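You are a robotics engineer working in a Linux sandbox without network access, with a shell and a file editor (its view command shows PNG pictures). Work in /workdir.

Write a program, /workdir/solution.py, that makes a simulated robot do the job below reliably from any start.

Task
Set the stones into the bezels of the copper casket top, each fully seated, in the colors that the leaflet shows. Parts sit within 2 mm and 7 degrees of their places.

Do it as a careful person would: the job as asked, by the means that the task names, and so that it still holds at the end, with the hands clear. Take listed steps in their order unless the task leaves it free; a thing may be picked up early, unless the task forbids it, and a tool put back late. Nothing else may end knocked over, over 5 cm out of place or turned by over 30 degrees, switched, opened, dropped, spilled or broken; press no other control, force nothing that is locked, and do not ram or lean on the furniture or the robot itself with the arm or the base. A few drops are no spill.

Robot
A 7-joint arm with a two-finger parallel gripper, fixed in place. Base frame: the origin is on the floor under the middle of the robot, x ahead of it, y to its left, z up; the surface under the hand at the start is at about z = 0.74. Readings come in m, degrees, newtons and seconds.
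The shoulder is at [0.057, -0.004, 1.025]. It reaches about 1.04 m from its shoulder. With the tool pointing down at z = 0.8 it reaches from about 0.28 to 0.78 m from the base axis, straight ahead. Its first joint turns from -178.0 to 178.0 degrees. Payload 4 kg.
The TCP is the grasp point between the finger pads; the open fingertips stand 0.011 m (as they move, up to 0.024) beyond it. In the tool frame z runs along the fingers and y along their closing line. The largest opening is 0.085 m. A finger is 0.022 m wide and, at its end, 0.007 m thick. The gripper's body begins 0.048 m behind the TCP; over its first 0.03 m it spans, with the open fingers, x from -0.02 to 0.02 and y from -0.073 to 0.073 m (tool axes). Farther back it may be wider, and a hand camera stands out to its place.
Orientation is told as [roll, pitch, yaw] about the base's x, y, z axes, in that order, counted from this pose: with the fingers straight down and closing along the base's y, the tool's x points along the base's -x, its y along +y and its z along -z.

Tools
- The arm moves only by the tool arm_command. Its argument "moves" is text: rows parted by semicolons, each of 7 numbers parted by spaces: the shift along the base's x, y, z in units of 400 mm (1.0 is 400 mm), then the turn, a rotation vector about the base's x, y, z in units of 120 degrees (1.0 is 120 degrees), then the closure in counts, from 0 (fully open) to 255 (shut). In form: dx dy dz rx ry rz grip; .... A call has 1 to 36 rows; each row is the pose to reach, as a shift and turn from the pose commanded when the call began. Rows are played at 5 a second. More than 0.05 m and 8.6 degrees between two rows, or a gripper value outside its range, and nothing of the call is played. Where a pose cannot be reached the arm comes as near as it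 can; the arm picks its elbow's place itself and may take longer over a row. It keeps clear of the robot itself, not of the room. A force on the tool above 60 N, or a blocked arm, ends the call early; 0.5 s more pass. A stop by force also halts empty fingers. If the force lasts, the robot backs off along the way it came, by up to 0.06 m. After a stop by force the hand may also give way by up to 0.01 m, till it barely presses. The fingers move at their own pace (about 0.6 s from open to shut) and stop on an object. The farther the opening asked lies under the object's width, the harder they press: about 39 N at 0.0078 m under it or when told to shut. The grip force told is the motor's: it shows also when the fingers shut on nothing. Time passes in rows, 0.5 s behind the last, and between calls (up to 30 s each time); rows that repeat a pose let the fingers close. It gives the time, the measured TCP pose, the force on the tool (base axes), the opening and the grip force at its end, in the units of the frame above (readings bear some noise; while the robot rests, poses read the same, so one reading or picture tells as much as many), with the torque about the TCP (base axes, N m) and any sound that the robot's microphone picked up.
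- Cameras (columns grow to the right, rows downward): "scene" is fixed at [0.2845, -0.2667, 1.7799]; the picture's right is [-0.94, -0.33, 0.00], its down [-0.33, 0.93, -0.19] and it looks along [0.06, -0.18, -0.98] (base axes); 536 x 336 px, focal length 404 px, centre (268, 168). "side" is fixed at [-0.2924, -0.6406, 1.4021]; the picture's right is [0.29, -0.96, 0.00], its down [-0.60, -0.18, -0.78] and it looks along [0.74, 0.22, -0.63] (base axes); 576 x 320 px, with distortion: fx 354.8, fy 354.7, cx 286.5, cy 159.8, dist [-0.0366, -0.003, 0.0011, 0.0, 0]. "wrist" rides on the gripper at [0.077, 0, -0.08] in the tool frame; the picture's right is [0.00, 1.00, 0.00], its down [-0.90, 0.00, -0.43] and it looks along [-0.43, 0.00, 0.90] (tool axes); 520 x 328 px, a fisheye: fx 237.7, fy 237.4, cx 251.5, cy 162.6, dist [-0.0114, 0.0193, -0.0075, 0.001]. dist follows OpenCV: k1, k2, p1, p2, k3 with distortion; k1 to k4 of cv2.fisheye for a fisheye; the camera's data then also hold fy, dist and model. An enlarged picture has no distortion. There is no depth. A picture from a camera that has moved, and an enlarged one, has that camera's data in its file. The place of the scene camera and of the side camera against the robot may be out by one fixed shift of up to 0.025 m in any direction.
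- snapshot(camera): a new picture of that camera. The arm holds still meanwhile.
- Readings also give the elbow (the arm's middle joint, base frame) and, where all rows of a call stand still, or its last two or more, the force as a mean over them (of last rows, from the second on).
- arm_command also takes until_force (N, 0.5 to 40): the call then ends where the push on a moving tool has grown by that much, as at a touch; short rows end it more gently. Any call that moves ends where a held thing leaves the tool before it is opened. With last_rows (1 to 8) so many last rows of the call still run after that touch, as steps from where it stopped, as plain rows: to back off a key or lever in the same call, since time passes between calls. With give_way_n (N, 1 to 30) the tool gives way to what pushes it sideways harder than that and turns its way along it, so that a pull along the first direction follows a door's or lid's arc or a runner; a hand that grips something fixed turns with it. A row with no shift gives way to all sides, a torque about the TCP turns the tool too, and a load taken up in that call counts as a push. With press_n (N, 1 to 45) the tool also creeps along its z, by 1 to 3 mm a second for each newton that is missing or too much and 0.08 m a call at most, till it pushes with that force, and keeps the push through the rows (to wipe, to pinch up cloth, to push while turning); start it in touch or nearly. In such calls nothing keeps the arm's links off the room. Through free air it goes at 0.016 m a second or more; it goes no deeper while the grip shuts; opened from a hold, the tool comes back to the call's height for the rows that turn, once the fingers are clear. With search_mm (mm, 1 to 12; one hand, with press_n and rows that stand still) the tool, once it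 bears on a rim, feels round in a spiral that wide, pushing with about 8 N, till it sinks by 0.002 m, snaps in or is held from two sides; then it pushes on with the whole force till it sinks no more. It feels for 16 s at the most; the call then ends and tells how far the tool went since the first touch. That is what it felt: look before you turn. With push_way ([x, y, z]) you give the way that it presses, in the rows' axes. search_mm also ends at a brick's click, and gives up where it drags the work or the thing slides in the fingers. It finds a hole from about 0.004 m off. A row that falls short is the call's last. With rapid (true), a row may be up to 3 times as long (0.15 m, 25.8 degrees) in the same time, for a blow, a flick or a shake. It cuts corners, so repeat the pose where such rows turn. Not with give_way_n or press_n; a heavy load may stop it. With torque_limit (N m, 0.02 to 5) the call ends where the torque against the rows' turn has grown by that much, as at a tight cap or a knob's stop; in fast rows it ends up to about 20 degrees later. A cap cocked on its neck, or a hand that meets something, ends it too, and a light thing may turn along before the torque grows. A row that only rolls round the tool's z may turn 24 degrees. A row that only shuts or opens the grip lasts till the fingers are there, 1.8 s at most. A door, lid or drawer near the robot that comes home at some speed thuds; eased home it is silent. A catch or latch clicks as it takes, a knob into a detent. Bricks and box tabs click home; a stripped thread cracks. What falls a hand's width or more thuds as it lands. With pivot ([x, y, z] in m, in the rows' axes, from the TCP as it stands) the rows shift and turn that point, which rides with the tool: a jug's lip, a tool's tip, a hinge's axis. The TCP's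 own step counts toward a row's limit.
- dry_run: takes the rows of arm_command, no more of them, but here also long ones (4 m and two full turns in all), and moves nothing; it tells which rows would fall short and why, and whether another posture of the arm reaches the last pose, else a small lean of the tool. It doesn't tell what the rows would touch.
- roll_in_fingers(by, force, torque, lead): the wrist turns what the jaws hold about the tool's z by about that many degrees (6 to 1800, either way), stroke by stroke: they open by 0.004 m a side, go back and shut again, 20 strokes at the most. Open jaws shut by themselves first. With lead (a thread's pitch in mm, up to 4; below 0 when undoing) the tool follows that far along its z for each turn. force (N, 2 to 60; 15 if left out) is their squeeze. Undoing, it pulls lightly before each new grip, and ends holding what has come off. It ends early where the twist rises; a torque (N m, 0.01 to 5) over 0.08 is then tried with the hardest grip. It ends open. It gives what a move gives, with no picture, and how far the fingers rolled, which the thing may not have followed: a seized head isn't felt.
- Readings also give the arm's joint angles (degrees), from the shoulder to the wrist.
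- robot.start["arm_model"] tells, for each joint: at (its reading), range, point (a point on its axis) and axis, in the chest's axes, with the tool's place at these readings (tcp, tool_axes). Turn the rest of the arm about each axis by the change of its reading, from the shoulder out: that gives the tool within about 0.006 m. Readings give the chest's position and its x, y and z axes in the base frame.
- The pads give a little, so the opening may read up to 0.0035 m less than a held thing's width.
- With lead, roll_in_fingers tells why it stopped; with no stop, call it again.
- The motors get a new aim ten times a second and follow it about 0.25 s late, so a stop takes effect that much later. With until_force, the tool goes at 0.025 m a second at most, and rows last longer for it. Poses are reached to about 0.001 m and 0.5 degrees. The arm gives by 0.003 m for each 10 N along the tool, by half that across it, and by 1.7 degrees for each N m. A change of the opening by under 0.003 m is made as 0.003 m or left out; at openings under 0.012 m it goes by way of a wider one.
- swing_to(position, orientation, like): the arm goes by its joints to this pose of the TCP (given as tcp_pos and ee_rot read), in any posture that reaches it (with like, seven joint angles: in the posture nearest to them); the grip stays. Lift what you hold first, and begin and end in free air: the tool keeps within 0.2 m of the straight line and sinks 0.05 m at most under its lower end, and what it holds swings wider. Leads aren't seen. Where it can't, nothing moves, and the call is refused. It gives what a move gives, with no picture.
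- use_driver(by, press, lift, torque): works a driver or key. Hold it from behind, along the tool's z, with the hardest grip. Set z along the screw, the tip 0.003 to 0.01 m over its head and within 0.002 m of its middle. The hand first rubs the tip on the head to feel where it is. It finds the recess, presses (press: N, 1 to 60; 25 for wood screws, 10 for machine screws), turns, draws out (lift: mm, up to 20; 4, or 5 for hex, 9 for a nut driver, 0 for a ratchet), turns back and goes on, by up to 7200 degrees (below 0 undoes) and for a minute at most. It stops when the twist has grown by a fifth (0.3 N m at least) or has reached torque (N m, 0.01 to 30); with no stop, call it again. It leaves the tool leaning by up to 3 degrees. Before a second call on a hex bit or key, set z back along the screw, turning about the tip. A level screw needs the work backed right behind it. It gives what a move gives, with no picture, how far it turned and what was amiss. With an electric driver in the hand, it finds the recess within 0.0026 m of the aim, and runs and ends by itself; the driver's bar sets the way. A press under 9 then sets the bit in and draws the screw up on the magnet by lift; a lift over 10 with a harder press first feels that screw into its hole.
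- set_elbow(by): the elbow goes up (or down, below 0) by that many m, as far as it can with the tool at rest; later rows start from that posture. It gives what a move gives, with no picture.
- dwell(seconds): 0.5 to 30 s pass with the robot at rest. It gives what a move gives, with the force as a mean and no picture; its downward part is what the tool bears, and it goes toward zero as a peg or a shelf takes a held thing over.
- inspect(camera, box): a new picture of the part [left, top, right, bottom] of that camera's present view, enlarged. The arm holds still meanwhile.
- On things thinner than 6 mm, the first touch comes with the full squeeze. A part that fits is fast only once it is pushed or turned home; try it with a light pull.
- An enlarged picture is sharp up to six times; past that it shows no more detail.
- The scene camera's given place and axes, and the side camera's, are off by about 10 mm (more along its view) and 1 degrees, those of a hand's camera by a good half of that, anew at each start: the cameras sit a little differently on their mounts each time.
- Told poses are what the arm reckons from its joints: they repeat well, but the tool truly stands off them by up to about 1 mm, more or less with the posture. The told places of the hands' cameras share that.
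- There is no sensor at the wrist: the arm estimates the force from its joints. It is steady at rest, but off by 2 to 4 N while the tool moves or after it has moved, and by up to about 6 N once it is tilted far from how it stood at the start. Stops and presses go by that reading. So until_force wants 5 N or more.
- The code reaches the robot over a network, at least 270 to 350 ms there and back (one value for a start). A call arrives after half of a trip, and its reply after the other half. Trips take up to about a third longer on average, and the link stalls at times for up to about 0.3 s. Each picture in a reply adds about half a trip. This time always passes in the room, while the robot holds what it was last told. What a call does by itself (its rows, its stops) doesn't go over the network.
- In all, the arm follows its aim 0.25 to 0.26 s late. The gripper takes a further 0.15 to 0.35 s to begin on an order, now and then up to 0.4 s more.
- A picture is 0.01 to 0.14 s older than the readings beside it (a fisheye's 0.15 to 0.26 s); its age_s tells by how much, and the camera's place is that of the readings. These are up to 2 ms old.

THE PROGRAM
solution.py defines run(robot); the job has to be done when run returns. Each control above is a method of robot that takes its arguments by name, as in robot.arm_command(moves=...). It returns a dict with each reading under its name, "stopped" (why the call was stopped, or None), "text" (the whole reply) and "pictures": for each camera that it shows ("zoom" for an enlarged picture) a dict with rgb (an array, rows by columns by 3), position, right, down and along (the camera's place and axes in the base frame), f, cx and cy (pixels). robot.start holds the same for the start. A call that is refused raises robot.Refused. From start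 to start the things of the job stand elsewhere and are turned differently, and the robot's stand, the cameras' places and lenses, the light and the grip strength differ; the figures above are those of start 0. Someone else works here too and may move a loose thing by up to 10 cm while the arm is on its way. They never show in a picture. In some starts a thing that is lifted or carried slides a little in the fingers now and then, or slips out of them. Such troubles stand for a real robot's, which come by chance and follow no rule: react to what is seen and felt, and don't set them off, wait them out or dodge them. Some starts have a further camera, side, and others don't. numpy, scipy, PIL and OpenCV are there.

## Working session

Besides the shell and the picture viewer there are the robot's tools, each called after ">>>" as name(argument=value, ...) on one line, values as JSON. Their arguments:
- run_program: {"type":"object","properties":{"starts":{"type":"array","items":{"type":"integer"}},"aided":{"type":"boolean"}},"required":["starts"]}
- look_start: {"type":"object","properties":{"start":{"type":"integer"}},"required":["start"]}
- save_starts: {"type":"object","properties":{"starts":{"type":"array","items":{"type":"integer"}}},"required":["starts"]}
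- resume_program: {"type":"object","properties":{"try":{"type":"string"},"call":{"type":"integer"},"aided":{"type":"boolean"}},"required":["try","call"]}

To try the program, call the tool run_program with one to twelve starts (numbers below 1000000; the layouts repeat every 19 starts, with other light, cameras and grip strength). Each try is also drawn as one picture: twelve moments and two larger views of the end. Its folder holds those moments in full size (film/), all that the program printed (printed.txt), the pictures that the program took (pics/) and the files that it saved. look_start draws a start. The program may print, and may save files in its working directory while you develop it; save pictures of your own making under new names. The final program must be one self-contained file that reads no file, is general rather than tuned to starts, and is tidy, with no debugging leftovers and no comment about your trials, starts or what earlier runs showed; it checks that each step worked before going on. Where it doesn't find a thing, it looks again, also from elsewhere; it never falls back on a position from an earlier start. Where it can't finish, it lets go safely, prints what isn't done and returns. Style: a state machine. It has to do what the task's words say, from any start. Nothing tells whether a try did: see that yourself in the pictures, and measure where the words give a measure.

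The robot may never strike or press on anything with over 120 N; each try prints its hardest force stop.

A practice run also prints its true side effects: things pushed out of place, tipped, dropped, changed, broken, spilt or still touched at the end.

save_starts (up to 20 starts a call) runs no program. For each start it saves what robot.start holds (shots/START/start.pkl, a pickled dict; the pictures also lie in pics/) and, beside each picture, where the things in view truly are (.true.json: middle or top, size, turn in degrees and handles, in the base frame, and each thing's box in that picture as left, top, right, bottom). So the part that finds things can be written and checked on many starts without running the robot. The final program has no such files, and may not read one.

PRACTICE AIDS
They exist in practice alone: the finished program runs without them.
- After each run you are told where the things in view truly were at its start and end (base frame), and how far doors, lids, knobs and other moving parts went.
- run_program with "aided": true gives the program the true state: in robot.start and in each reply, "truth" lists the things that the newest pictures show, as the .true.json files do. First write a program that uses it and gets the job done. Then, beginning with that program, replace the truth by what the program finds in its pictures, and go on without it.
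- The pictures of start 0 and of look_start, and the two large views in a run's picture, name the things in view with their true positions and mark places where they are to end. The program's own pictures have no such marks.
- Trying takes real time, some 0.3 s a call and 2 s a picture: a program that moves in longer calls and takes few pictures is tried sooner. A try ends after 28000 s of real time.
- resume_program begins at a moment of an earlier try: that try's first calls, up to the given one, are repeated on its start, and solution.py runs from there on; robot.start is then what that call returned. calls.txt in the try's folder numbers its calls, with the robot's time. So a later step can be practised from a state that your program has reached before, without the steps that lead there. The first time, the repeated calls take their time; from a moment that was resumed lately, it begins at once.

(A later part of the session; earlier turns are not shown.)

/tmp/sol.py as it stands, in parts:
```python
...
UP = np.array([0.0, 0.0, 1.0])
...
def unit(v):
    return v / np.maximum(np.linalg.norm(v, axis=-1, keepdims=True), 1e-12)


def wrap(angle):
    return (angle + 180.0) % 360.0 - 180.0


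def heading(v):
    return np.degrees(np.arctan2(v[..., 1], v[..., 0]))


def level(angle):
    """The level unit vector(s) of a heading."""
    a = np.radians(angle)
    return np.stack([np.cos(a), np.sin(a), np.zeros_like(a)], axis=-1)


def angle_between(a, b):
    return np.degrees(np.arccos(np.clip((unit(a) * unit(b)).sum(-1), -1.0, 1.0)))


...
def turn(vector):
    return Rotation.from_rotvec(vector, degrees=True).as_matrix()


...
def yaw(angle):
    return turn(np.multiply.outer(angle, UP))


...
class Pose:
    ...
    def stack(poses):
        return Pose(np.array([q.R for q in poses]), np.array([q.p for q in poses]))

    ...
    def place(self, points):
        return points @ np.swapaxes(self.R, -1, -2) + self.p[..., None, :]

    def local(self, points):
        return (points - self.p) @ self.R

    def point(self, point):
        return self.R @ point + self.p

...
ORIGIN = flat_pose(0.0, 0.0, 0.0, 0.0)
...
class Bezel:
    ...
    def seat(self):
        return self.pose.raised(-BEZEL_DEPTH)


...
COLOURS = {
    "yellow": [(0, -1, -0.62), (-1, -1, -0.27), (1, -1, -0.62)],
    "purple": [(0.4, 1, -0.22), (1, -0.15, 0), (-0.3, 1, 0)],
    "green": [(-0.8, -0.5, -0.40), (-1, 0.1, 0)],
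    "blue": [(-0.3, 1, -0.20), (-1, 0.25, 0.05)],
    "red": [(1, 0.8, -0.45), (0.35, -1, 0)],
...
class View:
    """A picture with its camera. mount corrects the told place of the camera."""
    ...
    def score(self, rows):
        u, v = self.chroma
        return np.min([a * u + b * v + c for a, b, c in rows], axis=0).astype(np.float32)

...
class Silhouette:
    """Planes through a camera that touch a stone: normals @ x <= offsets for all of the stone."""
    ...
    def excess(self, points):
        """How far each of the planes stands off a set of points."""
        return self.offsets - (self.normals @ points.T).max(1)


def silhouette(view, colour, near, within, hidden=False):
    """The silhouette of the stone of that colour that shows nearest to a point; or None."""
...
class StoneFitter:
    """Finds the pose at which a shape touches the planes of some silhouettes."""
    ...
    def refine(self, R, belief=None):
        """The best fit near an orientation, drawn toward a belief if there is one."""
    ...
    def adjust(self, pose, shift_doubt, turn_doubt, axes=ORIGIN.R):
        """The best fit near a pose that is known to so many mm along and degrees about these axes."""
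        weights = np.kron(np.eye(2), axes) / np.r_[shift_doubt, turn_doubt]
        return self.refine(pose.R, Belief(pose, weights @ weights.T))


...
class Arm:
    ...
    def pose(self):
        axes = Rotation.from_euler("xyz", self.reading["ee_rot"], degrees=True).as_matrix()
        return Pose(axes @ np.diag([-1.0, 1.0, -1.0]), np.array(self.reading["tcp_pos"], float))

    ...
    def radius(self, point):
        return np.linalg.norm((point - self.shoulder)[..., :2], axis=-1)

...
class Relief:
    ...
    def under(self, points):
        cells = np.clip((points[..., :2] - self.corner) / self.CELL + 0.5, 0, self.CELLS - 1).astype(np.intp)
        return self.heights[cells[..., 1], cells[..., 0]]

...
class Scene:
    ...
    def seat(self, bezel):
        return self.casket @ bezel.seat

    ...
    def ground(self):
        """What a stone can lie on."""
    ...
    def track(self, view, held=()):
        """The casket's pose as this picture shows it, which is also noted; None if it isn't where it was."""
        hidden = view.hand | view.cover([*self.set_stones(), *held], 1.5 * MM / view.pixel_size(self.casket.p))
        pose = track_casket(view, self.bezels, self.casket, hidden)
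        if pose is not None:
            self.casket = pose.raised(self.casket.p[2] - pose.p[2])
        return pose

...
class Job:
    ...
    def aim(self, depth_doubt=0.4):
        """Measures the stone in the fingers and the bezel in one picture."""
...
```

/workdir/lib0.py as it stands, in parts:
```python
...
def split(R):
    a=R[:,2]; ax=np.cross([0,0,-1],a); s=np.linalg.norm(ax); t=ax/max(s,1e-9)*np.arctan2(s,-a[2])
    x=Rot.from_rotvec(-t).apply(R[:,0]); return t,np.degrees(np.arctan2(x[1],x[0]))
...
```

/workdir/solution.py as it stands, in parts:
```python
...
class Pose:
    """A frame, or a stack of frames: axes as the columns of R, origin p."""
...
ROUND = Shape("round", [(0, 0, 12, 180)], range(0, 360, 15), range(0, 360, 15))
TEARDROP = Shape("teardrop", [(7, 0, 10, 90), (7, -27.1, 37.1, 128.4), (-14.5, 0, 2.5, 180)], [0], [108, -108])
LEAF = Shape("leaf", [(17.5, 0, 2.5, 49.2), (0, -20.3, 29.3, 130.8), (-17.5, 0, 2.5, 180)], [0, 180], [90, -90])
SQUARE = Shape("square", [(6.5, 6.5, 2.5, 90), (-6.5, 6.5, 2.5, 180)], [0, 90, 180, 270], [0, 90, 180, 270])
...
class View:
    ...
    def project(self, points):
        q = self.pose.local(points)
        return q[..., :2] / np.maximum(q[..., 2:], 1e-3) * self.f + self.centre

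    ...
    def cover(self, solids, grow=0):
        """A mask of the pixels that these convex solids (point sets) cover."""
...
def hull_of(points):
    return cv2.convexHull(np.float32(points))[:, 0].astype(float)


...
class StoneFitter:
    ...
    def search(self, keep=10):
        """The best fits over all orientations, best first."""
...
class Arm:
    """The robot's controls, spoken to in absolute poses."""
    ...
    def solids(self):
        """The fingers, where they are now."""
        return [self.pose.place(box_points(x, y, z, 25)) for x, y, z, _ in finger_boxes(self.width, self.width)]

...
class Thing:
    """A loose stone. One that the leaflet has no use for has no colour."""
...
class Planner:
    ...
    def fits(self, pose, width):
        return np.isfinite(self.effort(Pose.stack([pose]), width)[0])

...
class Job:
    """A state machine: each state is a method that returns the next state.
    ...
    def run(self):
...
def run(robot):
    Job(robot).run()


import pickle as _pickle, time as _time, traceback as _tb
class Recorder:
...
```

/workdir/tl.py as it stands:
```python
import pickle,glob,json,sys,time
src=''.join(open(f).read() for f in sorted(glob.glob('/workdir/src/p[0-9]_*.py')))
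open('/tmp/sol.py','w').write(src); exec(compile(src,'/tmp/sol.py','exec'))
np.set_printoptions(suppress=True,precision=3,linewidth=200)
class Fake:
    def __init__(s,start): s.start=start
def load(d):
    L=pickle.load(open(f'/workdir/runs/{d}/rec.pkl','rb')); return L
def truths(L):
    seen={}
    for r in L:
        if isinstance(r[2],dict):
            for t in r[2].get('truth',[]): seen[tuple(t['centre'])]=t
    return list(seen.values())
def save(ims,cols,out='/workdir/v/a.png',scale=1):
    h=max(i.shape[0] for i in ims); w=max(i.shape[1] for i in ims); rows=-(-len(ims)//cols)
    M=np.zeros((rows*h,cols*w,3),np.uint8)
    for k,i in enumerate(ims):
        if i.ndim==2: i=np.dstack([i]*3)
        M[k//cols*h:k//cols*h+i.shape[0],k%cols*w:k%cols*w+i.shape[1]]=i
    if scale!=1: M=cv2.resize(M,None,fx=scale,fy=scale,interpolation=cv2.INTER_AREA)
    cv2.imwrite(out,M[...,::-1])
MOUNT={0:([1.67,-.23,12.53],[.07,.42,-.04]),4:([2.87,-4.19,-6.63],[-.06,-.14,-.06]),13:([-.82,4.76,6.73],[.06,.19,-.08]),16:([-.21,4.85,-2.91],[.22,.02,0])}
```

View /workdir/v/a.png

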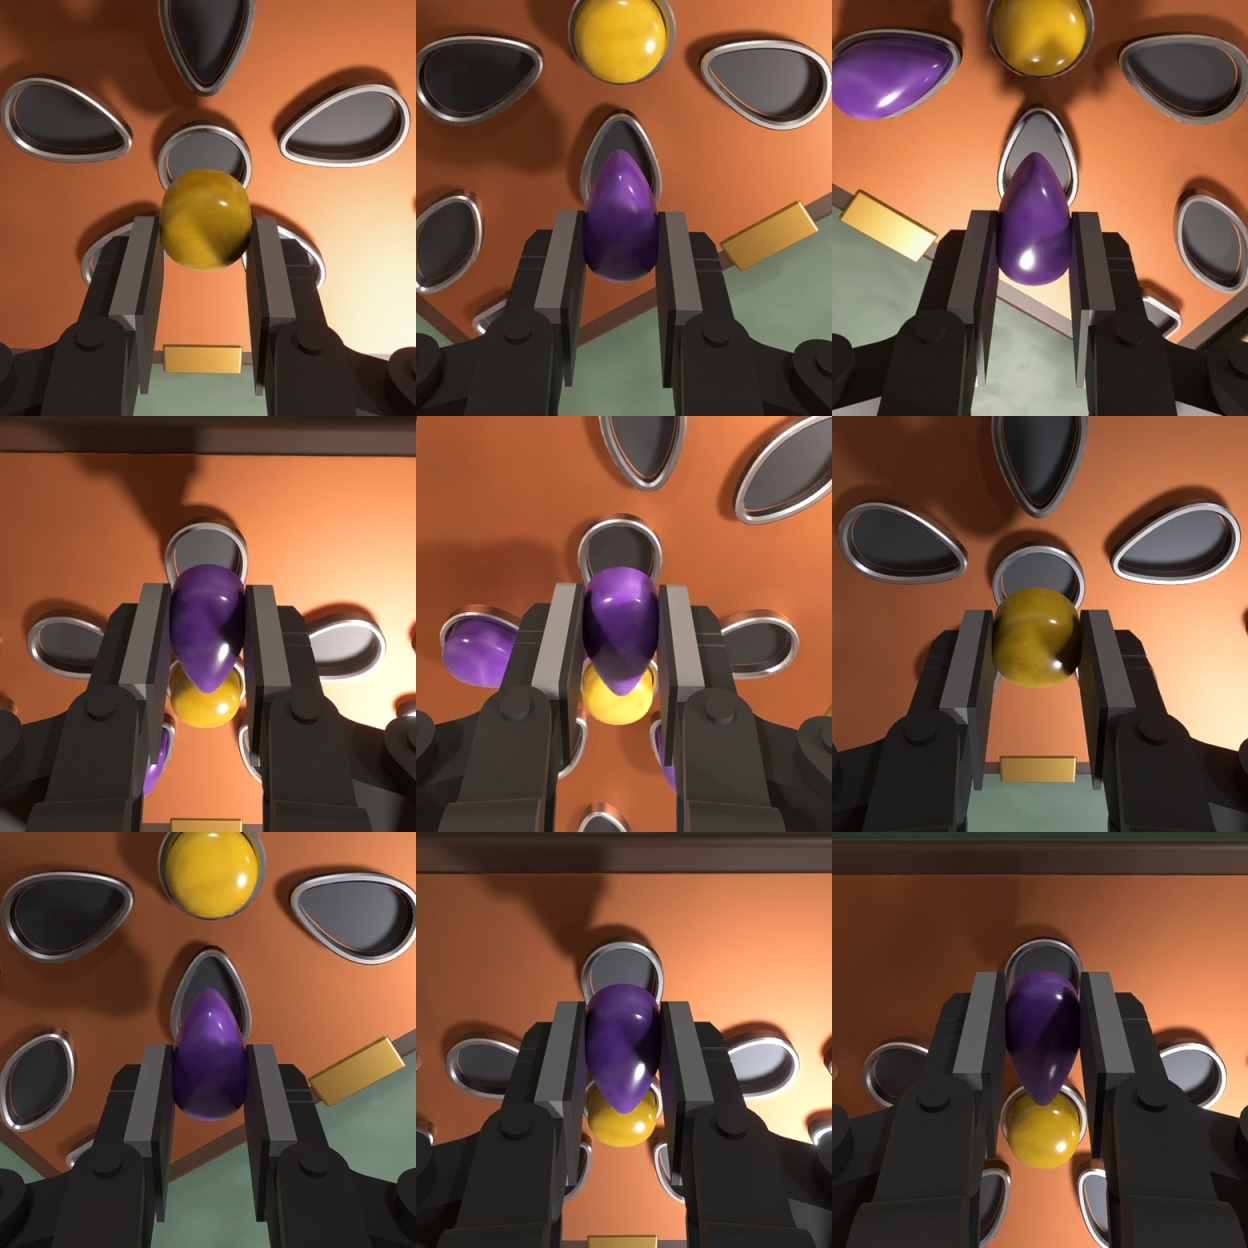

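```bash
cd /workdir; python3 - <<'E'
exec(open('/workdir/tl.py').read())
def pic(L,n):
    while L[n][0]!='inspect': n+=1
    return L[n][2]['pictures']['zoom']
L=load('008_start7'); P=[pic(L,n) for n in (90,119,182,227)]
L=load('008_start13'); P+=[pic(L,n) for n in (63,88,124,145)]
pickle.dump(P,open('/tmp/aim.pkl','wb'))
ims=[]
for p in P:
    v=View(p); m=v.score(COLOURS['purple'])>0
    a=np.uint8(255*(v.rgb/255.)**0.6); b=a.copy(); b[m]=(0,255,0)
    ims+=[a[150:390,180:340],b[150:390,180:340]]
ims=[cv2.resize(i,None,fx=2,fy=2) for i in ims]
save(ims,4,scale=0.8)
E
```

```text
(no output)
```

View /workdir/v/a.png

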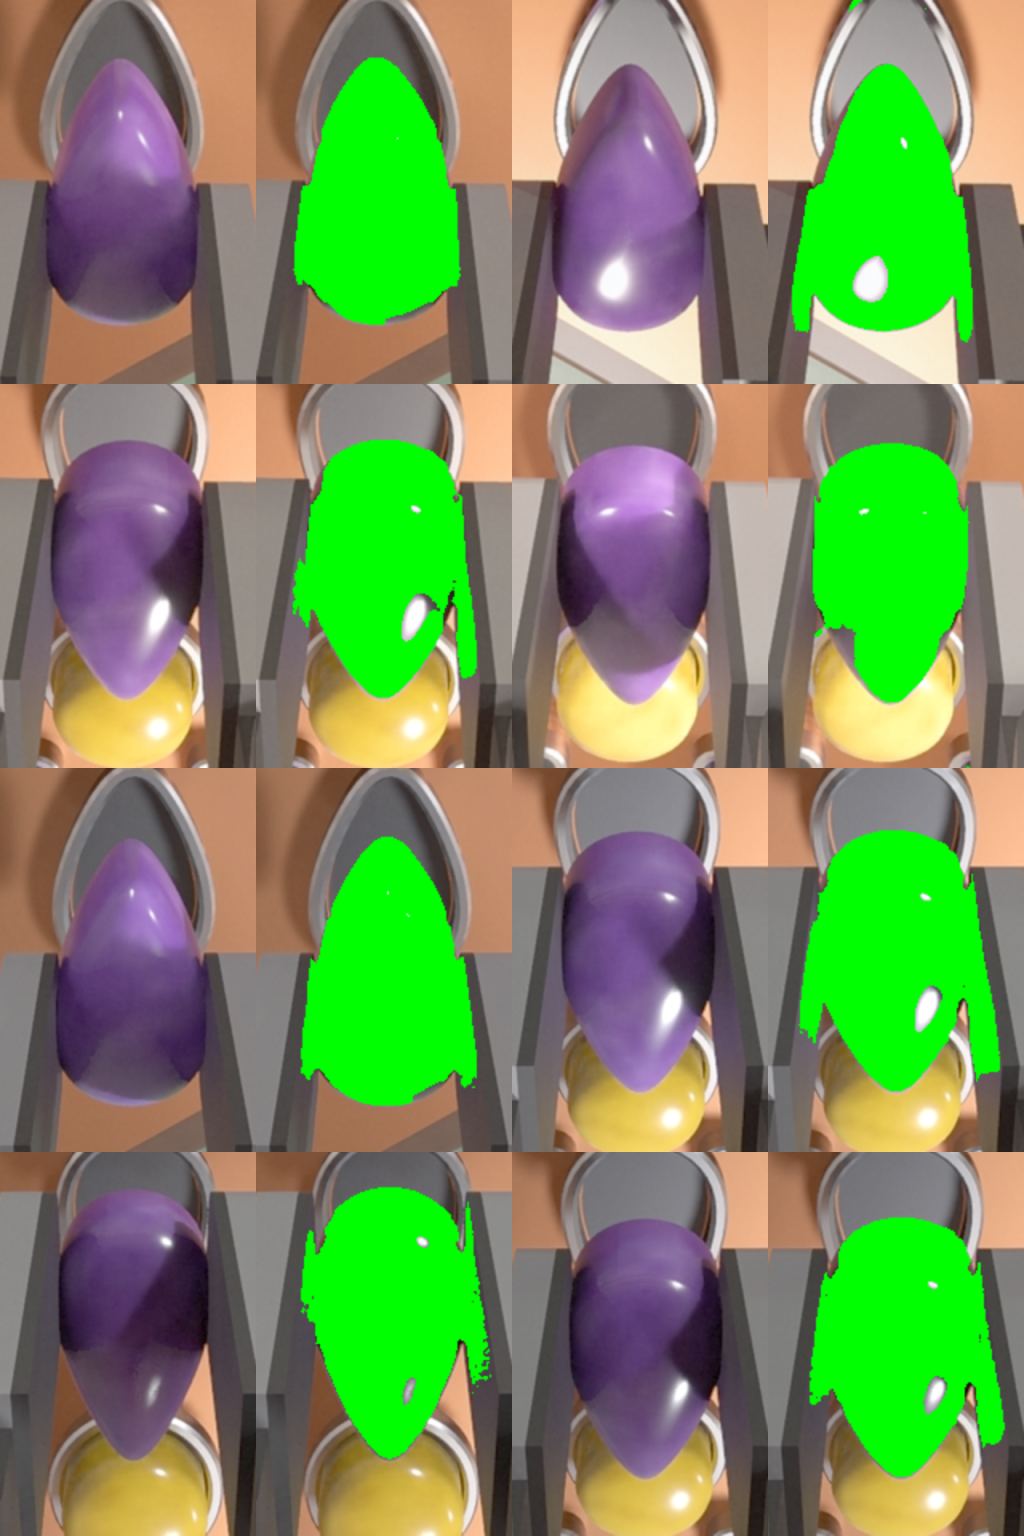

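```bash
cd /workdir
cat > replay.py <<'E'
"""python3 replay.py RUN : replays a recorded run with its own solution.py, dumps cases to cases/RUN.pkl"""
import sys,pickle,copy,os
run_dir=sys.argv[1]
src=open(f'/workdir/runs/{run_dir}/solution.py').read().split('import pickle as _pickle')[0]
exec(compile(src,'sol','exec'))
L=pickle.load(open(f'/workdir/runs/{run_dir}/rec.pkl','rb'))
class End(BaseException): pass
class R:
    class Refused(Exception): pass
    def __init__(s): s.start=L[0][2]; s.n=0; s.truth=s.start.get('truth',[]); s.pic=None
    def __getattr__(s,name):
        def f(**k):
            s.n+=1
            if s.n>=len(L): raise End
            assert L[s.n][0]==name,(s.n,name,L[s.n][0])
            r=L[s.n][2]
            if isinstance(r,str): raise s.Refused(r)
            s.truth=r.get('truth',s.truth)
            if name=='inspect': s.pic=r['pictures']['zoom']
            return r
        return f
robot=R(); job=Job(robot); C=[]
P=lambda q: None if q is None else (q.R.copy(),q.p.copy())
def state():
    sc=job.scene
    return dict(n=robot.n,reading={k:v for k,v in job.arm.reading.items() if k not in('pictures','truth')},mount=P(job.arm.mount),casket=P(sc.casket),bez=[(b.colour,b.filled) for b in sc.bezels],boards=copy.deepcopy(sc.boards),leaflet=sc.leaflet,
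      things=[(t.colour,t.centre,t.outline,t.doubt) for t in sc.things],stone=next((k for k,t in enumerate(sc.things) if t is job.stone),None),colour=job.stone and job.stone.colour,held=P(job.held) if job.arm.holding else None,stone_pose=P(job.stone_pose),
      bezel=sc.bezels.index(job.intent.bezel) if job.intent and job.intent.bezel else None,truth=robot.truth,spots=(sc.spots,sc.spot_room))
pic0=Arm.picture
def picture(self,t,h):
    v=pic0(self,t,h); C.append(dict(state(),kind=sys._getframe(1).f_code.co_name,pic=robot.pic)); return v
Arm.picture=picture
Job.park=lambda s:None
try: job.run()
except End: pass
os.makedirs('/workdir/cases',exist_ok=True)
pickle.dump((L[0][2],C),open(f'/workdir/cases/{run_dir}.pkl','wb')); print(len(C),'cases')
E
cat >> tl.py <<'E'
SH={'yellow':ROUND,'purple':TEARDROP,'green':LEAF,'red':SQUARE,'blue':SQUARE}
def cases(run,*kinds):
    start,C=pickle.load(open(f'/workdir/cases/{run}.pkl','rb'))
    for c in C:
        if kinds and c['kind'] not in kinds: continue
        j=Job(Fake(start)); a,sc=j.arm,j.scene; a.reading=c['reading']; a.mount=Pose(*c['mount']); sc.casket=c['casket'] and Pose(*c['casket'])
        for b,(col,f) in zip(sc.bezels,c['bez']): b.colour,b.filled=col,f
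        sc.boards,sc.leaflet=c['boards'],c['leaflet']; sc.things=[Thing(*t) for t in c['things']]; sc.spots,sc.spot_room=c['spots']
        j.stone=sc.things[c['stone']] if c['stone'] is not None else Thing(c['colour'],np.zeros(3),None,0); j.shape=SH.get(c['colour'])
        j.held=c['held'] and Pose(*c['held']); a.holding=j.held is not None; j.stone_pose=c['stone_pose'] and Pose(*c['stone_pose'])
        v=View(c['pic'],a.mount); v.hand=v.cover(a.solids(),2)
        yield c,j,v
def bright(v): return np.uint8(255*(v.rgb/255.)**0.6)
def draw(im,v,pts,col=(0,255,0),k=1):
    h=hull_of(v.project(pts)); cv2.polylines(im,[np.int32(((h+.5)*k-.5)*16)],True,col,1,cv2.LINE_AA,4)
def near_truth(c,X):
    T=[t for t in c['truth'] if 'cabochon' in t['name'] and 'board' not in t['name']]
    return min(T,key=lambda t:np.linalg.norm(t['centre']-X)) if T else None
E
(python3 replay.py 008_start7 & python3 replay.py 008_start13; wait)
python3 - <<'E'
import re
for d in ('008_start7','008_start13'):
    n=bad=0
    for l in open(f'/workdir/runs/{d}/log.txt'):
        m=re.search(r'look>plan tilt (\d+).*tilt (\d+)\]',l)
        if m:
            n+=1
            if abs(int(m[1])-int(m[2]))>6: bad+=1; print(l[:230])
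    print(d,n,bad)
import pickle
L=pickle.load(open('/workdir/runs/008_start7/rec.pkl','rb'))
for n in (185,186,187):
    print(L[n][0],len(L[n][1].get('moves','').split(';')),L[n][1].get('moves','').split(';')[-1],L[n][2]['text'][:600])
E
```

```text
152 cases
141 cases
129 234 look>plan tilt 179 yaw 73.2 [ 409.3 -176.8  747.5] T[pur d[ 0.3  0.2 -0.5] yaw 75 tilt 0] fit(0.78,0.07) fit(0.77,0.30) fit(0.91,0.06) fit(0.87,0.09) fit(1.07,0.10) fit(1.04,0.37) fit(1.03,0.17) fit(0.97,0.15) fit(1.04,0.2
386 672 look>plan tilt 178 yaw -135.7 [ 401.4 -190.9  747.4] T[pur d[ 0.4 -0.9 -0.6] yaw -135 tilt 0] fit(0.68,0.04) fit(0.65,0.41) fit(0.76,0.18) fit(0.78,0.13) fit(0.75,0.21) fit(0.84,0.29) fit(0.80,0.27) fit(1.05,0.12) fit(0.89
723 1246 look>plan tilt 179 yaw 58.0 [ 412.  -283.   747.5] T[pur d[ 0.  -0.  -0.5] yaw 59 tilt 0] fit(0.67,0.47) fit(0.65,0.51) fit(0.72,0.23) fit(0.71,0.35) fit(0.94,0.23) fit(1.01,0.30) fit(0.92,0.24) fit(0.95,0.19) fit(1.03,0.
913 1573 look>plan tilt 179 yaw 58.3 [ 412.  -282.2  747.6] T[pur d[-0.  -0.2 -0.4] yaw 59 tilt 0] fit(0.71,0.29) fit(0.63,0.47) fit(0.73,0.15) fit(0.73,0.23) fit(0.99,0.08) fit(0.98,0.34) fit(0.94,0.16) fit(1.02,0.02) fit(1.03,0.
1203 2075 look>plan tilt 179 yaw 30.1 [ 336.8 -393.9  747.4] T[pur d[-0.2  0.1 -0.6] yaw 31 tilt 0] fit(0.59,0.59) fit(0.59,0.37) fit(0.87,0.21) fit(0.84,0.18) fit(0.81,0.53) fit(0.84,0.10) fit(0.90,0.26) fit(0.81,0.37) fit(0.96,0
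1402 2414 look>plan tilt 178 yaw 62.3 [ 411.2 -178.2  747.4] T[pur d[ 0.2 -0.2 -0.6] yaw 62 tilt 0] fit(0.73,0.13) fit(0.60,0.58) fit(0.81,0.26) fit(0.77,0.27) fit(1.01,0.07) fit(1.05,0.24) fit(1.02,0.13) fit(0.97,0.13) fit(1.05,0
1523 2617 look>plan tilt 178 yaw 47.2 [ 371.1 -292.1  747.5] T[pur d[ 0.1 -0.1 -0.5] yaw 47 tilt 0] fit(0.54,0.45) fit(0.58,0.40) fit(0.77,0.13) fit(0.71,0.21) fit(0.89,0.18) fit(0.89,0.36) fit(0.89,0.21) fit(0.91,0.26) fit(1.06,0
1634 2800 look>plan tilt 179 yaw 90.4 [406.7 -82.2 747.7] T[pur d[-0.3 -0.2 -0.3] yaw 92 tilt 0] fit(0.75,0.18) fit(0.67,0.51) fit(0.85,0.05) fit(0.82,0.21) fit(1.06,0.01) fit(1.07,0.22) fit(1.06,0.04) fit(1.01,0.05) fit(0.86,0.35
1722 2939 look>plan tilt 178 yaw -150.5 [ 338.1 -255.9  747.7] T[pur d[ 0.1 -0.9 -0.3] yaw -150 tilt 0] fit(0.85,0.03) fit(0.57,0.41) fit(0.74,0.63) fit(0.79,0.20)

1800 3083 look>plan tilt 179 yaw 74.0 [ 410.  -177.7  747.6] T[pur d[ 0.  -0.7 -0.4] yaw 75 tilt 0] fit(0.74,0.13) fit(0.80,0.28) fit(0.84,0.25) fit(0.88,0.18) fit(1.11,0.07) fit(1.24,0.05) fit(1.10,0.10) fit(1.02,0.07) fit(1.00,0
1858 3188 look>plan tilt 176 yaw -119.4 [ 407.8 -290.9  747.3] T[pur d[-0.2 -0.9 -0.7] yaw -120 tilt 0] fit(0.71,0.13) fit(0.85,0.39) fit(0.94,0.03) fit(0.95,0.02) fit(0.88,0.09) fit(0.97,0.28) fit(1.00,0.03) fit(1.00,0.25) fit(0.
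008_start7 90 11
008_start13 63 0
arm_command 2 0.000000 0.000000 0.000000 0.000000 0.000000 0.000000 170 t: 314.8
tcp_pos: [0.66, -0.1564, 0.7909]
ee_rot: [-0.6, 0.8, 177.1]
ft_force: [1.0, -0.3, -0.7]
mean force: [1.18, -0.68, -0.35]
moment: [0.03, -0.08, 0.02]
grip_width: 0.029
grasp_force: 0.0
joint angles: [-15.2, 55.6, -0.2, 65.5, -0.6, 58.3, 12.5]
elbow: [0.394, -0.096, 1.2629]
joints allow a turn about the tool's z of: [220.0, -190.0]
chest position: [-0.0001, -0.0, 1.0249]
chest axes: [[1.0, 0.0, 0.0], [0.0, 1.0, 0.0], [0.0, 0.0, 1.0]]
arm_command 5 -0.196392 0.050721 0.175428 -0.003929 0.007365 -0.098205 170 t: 316.6
tcp_pos: [0.58, -0.1351, 0.8548]
ee_rot: [0.2, 0.0, 165.1]
ft_force: [0.7, 0.4, -2.1]
moment: [-0.13, -0.01, -0.18]
grip_width: 0.029
grasp_force: 0.0
joint angles: [-12.7, 41.2, 3.2, 83.1, -2.2, 55.7, 1.5]
elbow: [0.3291, -0.0661, 1.3409]
joints allow a turn about the tool's z of: [220.0, -220.0]
chest position: [-0.0001, -0.0, 1.0249]
chest axes: [[1.0, 0.0, 0.0001], [0.0, 1.0, 0.0], [-0.0001, 0.0, 1.0]]
arm_command 5 0.000000 0.000000 0.100000 0.000000 0.000000 0.000000 170 t: 318.5
tcp_pos: [0.5804, -0.1353, 0.8951]
ee_rot: [0.2, -0.2, 165.0]
ft_force: [1.4, -2.5, -1.5]
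moment: [0.36, 0.29, -0.23]
grip_width: 0.029
grasp_force: 0.1
joint angles: [-12.7, 38.5, 3.3, 79.9, -2.1, 61.9, 1.3]
elbow: [0.315, -0.0631, 1.354]
joints allow a turn about the tool's z of: [210.0, -220.0]
chest position: [-0.0001, -0.0, 1.0249]
chest axes: [[1.0, 0.0, 0.0], [0.0, 1.0, 0.0], [0.0, 0.0, 1.0]]
```

```bash
cd /workdir; python3 - <<'E'
import pickle,numpy as np
L=pickle.load(open('/workdir/runs/008_start7/rec.pkl','rb'))
for n in list(range(74,80))+list(range(91,96))+list(range(183,190))+list(range(228,233)):
    r=L[n]
    if r[0]=='arm_command':
        rows=r[1]['moves'].split(';'); last=np.array(rows[-1].split(),float)
        print(n,len(rows),(last[:3]*400).round(1),{k:v for k,v in r[1].items() if k!='moves'},r[2]['t'],r[2]['tcp_pos'],r[2]['ft_force'],r[2]['stopped'])
    else: print(n,r[0])
print(L[185][2]['text'])
E
```

```text
74 3 [  0.4   0.9 -13.3] {} 121.7 [0.6034, -0.1551, 0.8022] [0.9, -2.1, -1.8] None
75 15 [  0.    1.4 -17.9] {'until_force': 10.0} 125.6 [0.6029, -0.1546, 0.7909] [-1.3, -1.7, -0.8] stopped in row 15: the force on the tool changed by as much as was asked; the commanded pose now lies on the row's line, as far along as the tool got
76 2 [0. 0. 0.] {} 127.3 [0.6032, -0.1543, 0.7909] [-0.1, -1.7, -2.1] None
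77 5 [-64.6  20.   70.2] {} 129.4 [0.5387, -0.134, 0.861] [0.3, -1.9, -1.0] None
78 inspect
79 9 [-140.6  261.6  -17.4] {} 132.7 [0.3978, 0.1271, 0.8431] [1.9, -2.6, -1.0] None
91 3 [ -1.    2.1 -13.5] {} 152.2 [0.57, -0.123, 0.8021] [-0.6, -1.8, -0.3] None
92 15 [  0.3  -0.2 -18.7] {'until_force': 10.0} 156.0 [0.57, -0.1235, 0.7905] [0.6, -2.8, -0.1] stopped in row 15: the force on the tool changed by as much as was asked; the commanded pose now lies on the row's line, as far along as the tool got
93 2 [0. 0. 0.] {} 157.6 [0.5697, -0.1226, 0.7907] [0.4, -1.8, -0.7] None
94 5 [-47.5  46.7  70.4] {} 159.7 [0.5214, -0.0763, 0.8608] [0.4, 0.5, -1.2] None
95 inspect
183 3 [ -2.1   1.  -13.1] {} 308.4 [0.6595, -0.1566, 0.8026] [0.1, -1.2, -0.7] None
184 15 [ -0.1   0.5 -18.6] {'until_force': 10.0} 312.2 [0.66, -0.1564, 0.7909] [0.7, -1.4, 8.3] None
185 2 [0. 0. 0.] {} 314.8 [0.66, -0.1564, 0.7909] [1.0, -0.3, -0.7] None
186 5 [-78.6  20.3  70.2] {} 316.6 [0.58, -0.1351, 0.8548] [0.7, 0.4, -2.1] None
187 5 [ 0.  0. 40.] {} 318.5 [0.5804, -0.1353, 0.8951] [1.4, -2.5, -1.5] None
188 10 [-51.6 349.4 154.9] {} 321.6 [0.5285, 0.2142, 1.0497] [0.9, -3.3, -2.3] None
189 inspect
228 3 [  0.9   0.3 -13.2] {} 381.3 [0.6257, -0.2029, 0.8033] [0.5, -1.0, -1.4] None
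229 16 [  0.1   0.5 -19.3] {'until_force': 10.0} 385.5 [0.6262, -0.2028, 0.7907] [1.7, -1.0, 0.1] stopped in row 16: the force on the tool changed by as much as was asked; the commanded pose now lies on the row's line, as far along as the tool got
230 2 [0. 0. 0.] {} 387.1 [0.6262, -0.2029, 0.7907] [0.4, -1.4, -0.4] None
231 5 [-15.4  80.   70.4] {} 389.8 [0.6098, -0.1236, 0.8601] [0.5, -1.0, -1.2] None
232 inspect
t: 314.8
tcp_pos: [0.66, -0.1564, 0.7909]
ee_rot: [-0.6, 0.8, 177.1]
ft_force: [1.0, -0.3, -0.7]
mean force: [1.18, -0.68, -0.35]
moment: [0.03, -0.08, 0.02]
grip_width: 0.029
grasp_force: 0.0
joint angles: [-15.2, 55.6, -0.2, 65.5, -0.6, 58.3, 12.5]
elbow: [0.394, -0.096, 1.2629]
joints allow a turn about the tool's z of: [220.0, -190.0]
chest position: [-0.0001, -0.0, 1.0249]
chest axes: [[1.0, 0.0, 0.0], [0.0, 1.0, 0.0], [0.0, 0.0, 1.0]]
```

```bash
cd /workdir; cat > t3.py <<'E'
exec(open('tl.py').read())
ims=[]
for c,j,v in cases('008_start7','look'):
    if 129<=c['n']<=140 or 386<=c['n']<=392:
        a=bright(v); m=v.score(COLOURS['purple'])>0
        cs,_=cv2.findContours(np.uint8(cv2.resize(v.score(COLOURS['purple']),None,fx=2,fy=2)>0),cv2.RETR_EXTERNAL,cv2.CHAIN_APPROX_NONE)
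        a=cv2.resize(a,None,fx=2,fy=2); cv2.drawContours(a,cs,-1,(0,255,0),1)
        x,y=(v.project(j.stone.centre)*2).astype(int)
        ims.append(a[y-200:y+200,x-200:x+200]); print(c['n'],angle_between(v.pose.p-j.stone.centre,UP),heading(v.pose.p-j.stone.centre))
save(ims,3)
E
python3 t3.py
```

```text
130 1.367722743532835 -119.76829082166103
132 42.167794227335904 -116.4572429311093
134 42.318952575317184 -56.53010565348646
136 42.27957723526273 3.225756963960761
138 42.350896941512225 62.927576000993454
387 1.5610848764908987 -128.21043069999644
389 42.03628702388163 -119.68344628860203
391 42.18381349133698 -58.67372806636596
```

View /workdir/v/a.png

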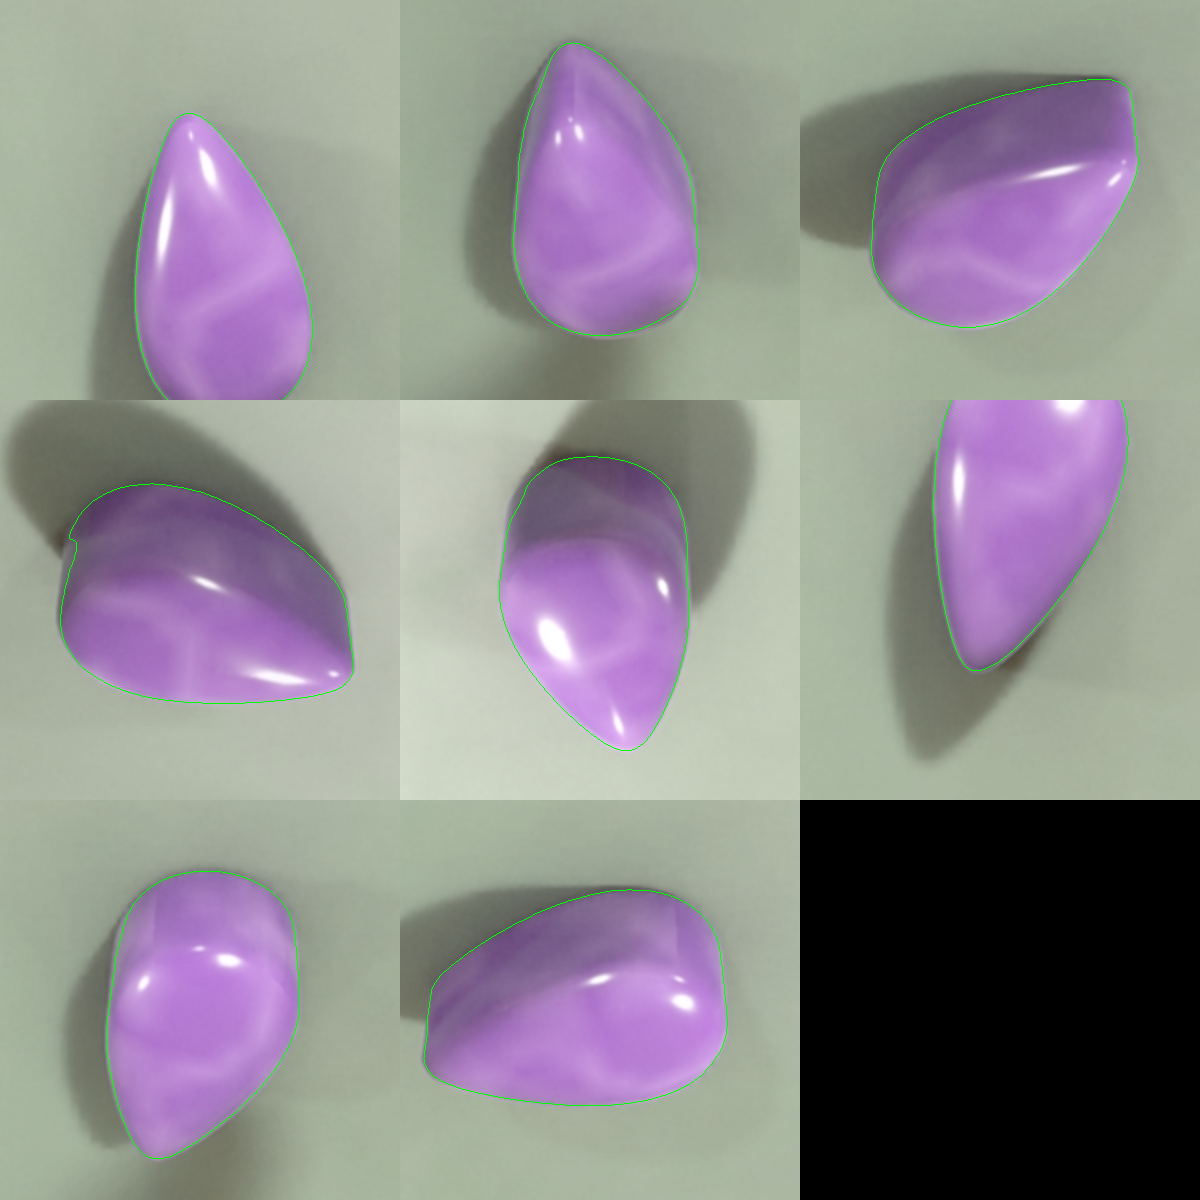

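```bash
cd /workdir; cat > t3.py <<'E'
exec(open('tl.py').read())
S=[]
for c,j,v in cases('008_start7','look'):
    if 129<=c['n']<=140:
        S.append(silhouette(v,'purple',j.stone.centre,0.02)); J=j; T=near_truth(c,j.stone.centre)
print(T['centre'],T['yaw'],J.scene.table, J.scene.ground().under(T['centre']))
for idx in ([0,1],[0,2],[0,3],[0,4],[1,3],[2,4],[1,2],[0,1,2,3,4]):
    f=StoneFitter(TEARDROP,[S[k] for k in idx])
    out=[]
    for flip in (0,180):
        R=yaw(T['yaw'])@turn([flip,0,0]); r=f.refine(R)
        out.append('cost %.2f low %.1f tilt %.0f xy %s'%(r.cost,(r.pose.place(TEARDROP.vertices)[:,2].min()-J.scene.table)*1000,angle_between(r.pose.R[:,2],UP),((r.pose.point(TEARDROP.middle)-T['centre'])[:2]*1000).round(1)))
    print(idx,*out,sep=' | ')
E
python3 t3.py
```

```text
Traceback (most recent call last):
  File "/workdir/t3.py", line 6, in <module>
    print(T['centre'],T['yaw'],J.scene.table, J.scene.ground().under(T['centre']))
                                              ~~~~~~~~~~~~~~~~~~~~~~^^^^^^^^^^^^^
  File "/tmp/sol.py", line 892, in under
    cells = np.clip((points[..., :2] - self.corner) / self.CELL + 0.5, 0, self.CELLS - 1).astype(np.intp)
                     ~~~~~~^^^^^^^^^
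TypeError: list indices must be integers or slices, not tuple
```

```bash
cd /workdir; sed -i "s/, J.scene.ground().under(T\['centre'\]))/)/" t3.py; python3 t3.py
```

```text
[0.409, -0.177, 0.748] 75.0 0.7396166691169264
[0, 1] | cost 0.39 low 1.4 tilt 1 xy [-0.3 -0.5] | cost 0.49 low -1.7 tilt 180 xy [-0.2 -0.4]
[0, 2] | cost 0.49 low 1.1 tilt 1 xy [-0.3 -0.3] | cost 0.74 low -1.6 tilt 180 xy [-0.3 -0.4]
[0, 3] | cost 0.58 low 1.1 tilt 1 xy [-0.3 -0.3] | cost 0.83 low -1.8 tilt 179 xy [-0.4 -0.3]
[0, 4] | cost 0.50 low 1.0 tilt 2 xy [-0.2 -0.4] | cost 0.50 low -2.0 tilt 178 xy [-0.2 -0.6]
[1, 3] | cost 0.53 low 1.3 tilt 1 xy [-0.1 -0.2] | cost 0.88 low -1.5 tilt 180 xy [-0.2 -0.3]
[2, 4] | cost 0.55 low 1.0 tilt 2 xy [-0.3 -0.3] | cost 0.86 low -1.4 tilt 178 xy [-0.1 -0.3]
[1, 2] | cost 0.51 low 1.4 tilt 1 xy [-0.2 -0.4] | cost 0.76 low -1.2 tilt 179 xy [-0.2 -0.6]
[0, 1, 2, 3, 4] | cost 0.58 low 1.3 tilt 1 xy [-0.2 -0.3] | cost 0.81 low -1.5 tilt 179 xy [-0.2 -0.3]
```

```bash
cd /workdir; cat > t4.py <<'E'
exec(open('tl.py').read())
def ideal(sh,P,slant,head,d=0.18):
    c=P.point(sh.middle); w=np.cos(np.radians(slant))*UP+np.sin(np.radians(slant))*level(np.array(head*1.)); eye=c+d*w
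    x=unit(np.cross(level(np.array(head*1.)),UP)); z=-w; y=np.cross(z,x); cam=Pose(np.stack([x,y,z],1),eye)
    q=cam.local(P.place(sh.vertices)); q=q[:,:2]/q[:,2:]
    ways=level(np.arange(0.,360,6))[:,:2]; ext=(q@ways.T).max(0); n=unit(np.c_[ways,-ext])@cam.R.T
    return Silhouette(n,n@eye,cam)
for sh in (ROUND,TEARDROP,LEAF,SQUARE):
    print(sh.name)
    for slant in (42,52,60,66,72):
        row=[]
        for head in (0,30,60,90,135,180):
            f=StoneFitter(sh,[ideal(sh,ORIGIN,0,0),ideal(sh,ORIGIN,slant,head)]); r=f.refine(turn([180.,0,0]))
            row.append('%.2f(%.1f)'%(r.cost,r.pose.place(sh.vertices)[:,2].min()*1000))
        print('  ',slant,*row)
E
python3 t4.py
cat > t3.py <<'E'
exec(open('tl.py').read())
for run in ('008_start7','008_start13'):
  S=[]; last=0
  for c,j,v in cases(run,'look'):
    sl=angle_between(v.pose.p-j.stone.centre,UP)
    if c['n']-last>3: S=[]
    last=c['n']
    s=silhouette(v,j.stone.colour,j.stone.centre,0.02); T=near_truth(c,j.stone.centre)
    if s is None: continue
    S.append(s)
    if len(S)==2 and T['tilt']==0:
        f=StoneFitter(j.shape,S); r=f.refine(yaw(T['yaw'])); r2=f.refine(yaw(T['yaw'])@turn([180.,0,0])); g=j.scene.ground().under(r.pose.p)
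        print(run,c['n'],j.stone.colour,'r %.2f slant %.0f'%(j.arm.radius(r.pose.p),sl),'cost %.2f %.2f low %.1f %.1f'%(r.cost,r2.cost,(r.pose.point(j.shape.middle)[2]-.0085-g)*1000,(r2.pose.point(j.shape.middle)[2]-.0085-g)*1000), 'mat' if g>0.745 else '')
E
python3 t3.py
```

```text
round
   42 0.23(-3.3) 0.23(-3.3) 0.23(-3.3) 0.23(-3.3) 0.23(-3.3) 0.23(-3.3)
   52 0.30(-2.8) 0.31(-2.8) 0.30(-2.8) 0.31(-2.8) 0.30(-2.8) 0.30(-2.8)
   60 0.32(-2.8) 0.32(-2.8) 0.32(-2.8) 0.32(-2.8) 0.32(-2.8) 0.32(-2.8)
   66 0.40(-2.9) 0.40(-2.9) 0.40(-2.9) 0.40(-2.9) 0.40(-2.9) 0.40(-2.9)
   72 0.53(-2.9) 0.53(-3.0) 0.53(-2.9) 0.53(-3.0) 0.53(-3.0) 0.53(-2.9)
teardrop
   42 0.03(-3.4) 0.19(-3.3) 0.38(-3.1) 0.44(-3.1) 0.25(-3.3) 0.10(-3.5)
   52 0.21(-3.1) 0.28(-2.9) 0.41(-2.9) 0.50(-2.9) 0.35(-3.1) 0.15(-3.0)
   60 0.25(-2.9) 0.35(-2.9) 0.48(-2.9) 0.57(-2.9) 0.40(-3.1) 0.18(-3.0)
   66 0.23(-2.9) 0.41(-2.9) 0.57(-2.9) 0.63(-3.0) 0.46(-3.0) 0.23(-2.9)
   72 0.26(-2.8) 0.50(-2.8) 0.67(-2.9) 0.70(-3.0) 0.56(-3.0) 0.28(-2.8)
leaf
   42 0.02(-3.5) 0.21(-3.3) 0.41(-3.2) 0.48(-3.1) 0.33(-3.3) 0.02(-3.5)
   52 0.14(-3.2) 0.32(-3.1) 0.51(-3.0) 0.56(-3.1) 0.43(-3.0) 0.14(-3.2)
   60 0.22(-3.0) 0.39(-3.0) 0.59(-3.0) 0.65(-3.0) 0.51(-3.0) 0.22(-3.0)
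   66 0.24(-3.0) 0.48(-3.0) 0.65(-3.0) 0.68(-3.1) 0.60(-3.0) 0.24(-3.0)
   72 0.25(-2.9) 0.59(-3.0) 0.72(-3.0) 0.71(-3.1) 0.70(-3.0) 0.25(-2.9)
square
   42 0.33(-3.1) 0.26(-2.9) 0.26(-2.9) 0.33(-3.1) 0.25(-2.8) 0.33(-3.1)
   52 0.36(-2.6) 0.32(-2.7) 0.32(-2.7) 0.36(-2.6) 0.30(-2.7) 0.36(-2.6)
   60 0.39(-2.7) 0.38(-2.6) 0.38(-2.6) 0.39(-2.7) 0.38(-2.6) 0.39(-2.7)
   66 0.45(-2.8) 0.49(-2.6) 0.49(-2.6) 0.45(-2.8) 0.50(-2.5) 0.45(-2.8)
   72 0.56(-2.7) 0.69(-2.6) 0.69(-2.6) 0.56(-2.7) 0.73(-2.7) 0.56(-2.7)
008_start7 41 yellow r 0.64 slant 42 cost 0.62 0.70 low 0.3 -2.7 mat
008_start7 57 yellow r 0.62 slant 42 cost 0.30 0.39 low 1.4 -1.9 
008_start7 82 purple r 0.44 slant 42 cost 0.54 0.73 low 0.8 -2.4 
008_start7 100 purple r 0.69 slant 42 cost 0.40 0.42 low 10.5 7.0 
008_start7 132 purple r 0.39 slant 42 cost 0.39 0.49 low 1.7 -1.8 
008_start7 174 purple r 0.43 slant 43 cost 0.34 0.65 low 1.3 -2.1 
008_start7 201 purple r 0.53 slant 42 cost 0.39 0.49 low 0.8 -2.6 
008_start7 217 purple r 0.45 slant 42 cost 0.30 0.33 low 1.8 -1.6 
008_start7 236 purple r 0.73 slant 34 cost 0.31 0.45 low 0.5 -3.0 mat
008_start7 257 purple r 0.39 slant 42 cost 0.38 0.34 low 1.6 -2.3 
008_start7 283 purple r 0.77 slant 34 cost 0.30 0.32 low 1.2 -2.5 mat
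008_start7 303 purple r 0.65 slant 42 cost 0.29 0.28 low 1.6 -2.1 
008_start7 319 purple r 0.65 slant 42 cost 0.32 0.42 low 1.6 -2.1 
008_start7 343 purple r 0.36 slant 42 cost 0.39 0.35 low 1.7 -1.9 
008_start7 369 purple r 0.36 slant 42 cost 0.30 0.42 low 0.7 -2.6 
008_start7 389 purple r 0.39 slant 42 cost 0.27 0.31 low 1.6 -1.7 
008_start7 431 purple r 0.43 slant 43 cost 0.43 0.76 low 1.4 -1.9 
008_start7 457 purple r 0.40 slant 42 cost 0.31 0.48 low 1.1 -2.2 
008_start7 479 purple r 0.40 slant 42 cost 0.41 0.36 low 1.7 -2.0 
008_start13 36 yellow r 0.57 slant 42 cost 0.34 0.49 low -0.3 -3.7 mat
008_start13 53 purple r 0.42 slant 43 cost 0.21 0.32 low 1.2 -2.2 
008_start13 78 purple r 0.36 slant 42 cost 0.38 0.50 low 1.5 -2.1 
008_start13 113 purple r 0.75 slant 34 cost 0.36 0.35 low 1.2 -2.3 mat
008_start13 137 purple r 0.39 slant 43 cost 0.41 0.38 low 0.9 -2.5 
008_start13 159 purple r 0.37 slant 42 cost 0.30 0.36 low 0.5 -3.2 
008_start13 193 purple r 0.45 slant 43 cost 0.31 0.33 low 1.1 -2.7 
008_start13 221 purple r 0.34 slant 43 cost 0.40 0.41 low 1.4 -2.1 
008_start13 258 purple r 0.73 slant 21 cost 0.43 0.51 low 0.6 -2.9 mat
008_start13 274 purple r 0.65 slant 42 cost 0.29 0.42 low 1.4 -2.4 
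008_start13 310 purple r 0.50 slant 43 cost 0.26 0.52 low 0.8 -2.4 
008_start13 344 purple r 0.62 slant 42 cost 0.34 0.54 low 0.6 -2.8 
008_start13 385 purple r 0.58 slant 43 cost 0.33 0.68 low 1.1 -2.0 
008_start13 433 purple r 0.64 slant 42 cost 0.34 0.35 low 0.6 -2.8 
```

```bash
cd /workdir; cat > t3.py <<'E'
exec(open('tl.py').read())
for run in ('008_start7','008_start13'):
  S=[]; last=0; rows=[]; tops=[]
  for c,j,v in cases(run,'look'):
    sl=angle_between(v.pose.p-j.stone.centre,UP)
    if c['n']-last>3: S=[]
    last=c['n']
    s=silhouette(v,j.stone.colour,j.stone.centre,0.02); T=near_truth(c,j.stone.centre)
    if s is None or T['tilt'] or j.stone.colour!='purple': continue
    S.append(s)
    if len(S)==1:
        g=0.749 if T['centre'][2]>0.753 else 0.74
        P=Pose(yaw(T['yaw']),np.r_[T['centre'][:2],g]); P=StoneFitter(j.shape,S).adjust(P,(50,50,.02),(.02,.02,50)).pose; h0=heading(v.pose.R[:,0]); tops.append(s.excess(P.place(j.shape.vertices)).mean()*1000)
    elif sl>38:
        V=P.place(j.shape.vertices); e=s.excess(V)*1000; k=s.normals[:,2]
        rows.append([wrap(heading(v.pose.R[:,0])-h0),e[k<-0.55].mean(),e[k>0.55].mean(),e[abs(k)<0.15].mean()])
  rows=np.array(rows); print(run,len(rows),'top view excess',np.mean(tops).round(2),'bottom/top/sides',rows[:,1:].mean(0),rows[:,1:].std(0))
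  for lo,hi in ((0,45),(45,100),(100,181)):
      m=(abs(rows[:,0])>=lo)&(abs(rows[:,0])<hi)
      if m.any(): print('  ',lo,m.sum(),rows[m,1:].mean(0),rows[m,1:].std(0))
E
python3 t3.py
cat > t5.py <<'E'
exec(open('tl.py').read())
ims=[]
for run in ('008_start7','008_start13'):
  for c,j,v in cases(run,'release','insert'):
    b=j.scene.bezels[c['bezel']]; st=j.scene.seat(b).place(b.shape.vertices); j.scene.track(v); st=j.scene.seat(b).place(b.shape.vertices)
    if c['kind']!='release': continue
    a=cv2.resize(bright(v),None,fx=2,fy=2)
    cs,_=cv2.findContours(np.uint8(cv2.resize(v.score(COLOURS[b.colour]),None,fx=2,fy=2)>0),cv2.RETR_EXTERNAL,cv2.CHAIN_APPROX_NONE)
    cv2.drawContours(a,cs,-1,(0,255,0),1); draw(a,v,st,(255,0,0),2)
    x,y=(v.project(st.mean(0))*2).astype(int); ims.append(a[y-200:y+200,x-200:x+200])
save(ims,3)
E
python3 t5.py
```

```text
008_start7 34 top view excess 0.08 bottom/top/sides [-0.509  0.72  -0.104] [0.288 0.246 0.104]
   0 13 [-0.643  0.766 -0.104] [0.315 0.274 0.123]
   45 10 [-0.497  0.748 -0.08 ] [0.151 0.175 0.088]
   100 11 [-0.361  0.64  -0.126] [0.275 0.248 0.089]
008_start13 15 top view excess 0.09 bottom/top/sides [-0.254  0.432 -0.057] [0.341 0.301 0.126]
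   0 8 [-0.407  0.555 -0.06 ] [0.31  0.257 0.105]
   45 7 [-0.08   0.292 -0.053] [0.286 0.287 0.147]
```

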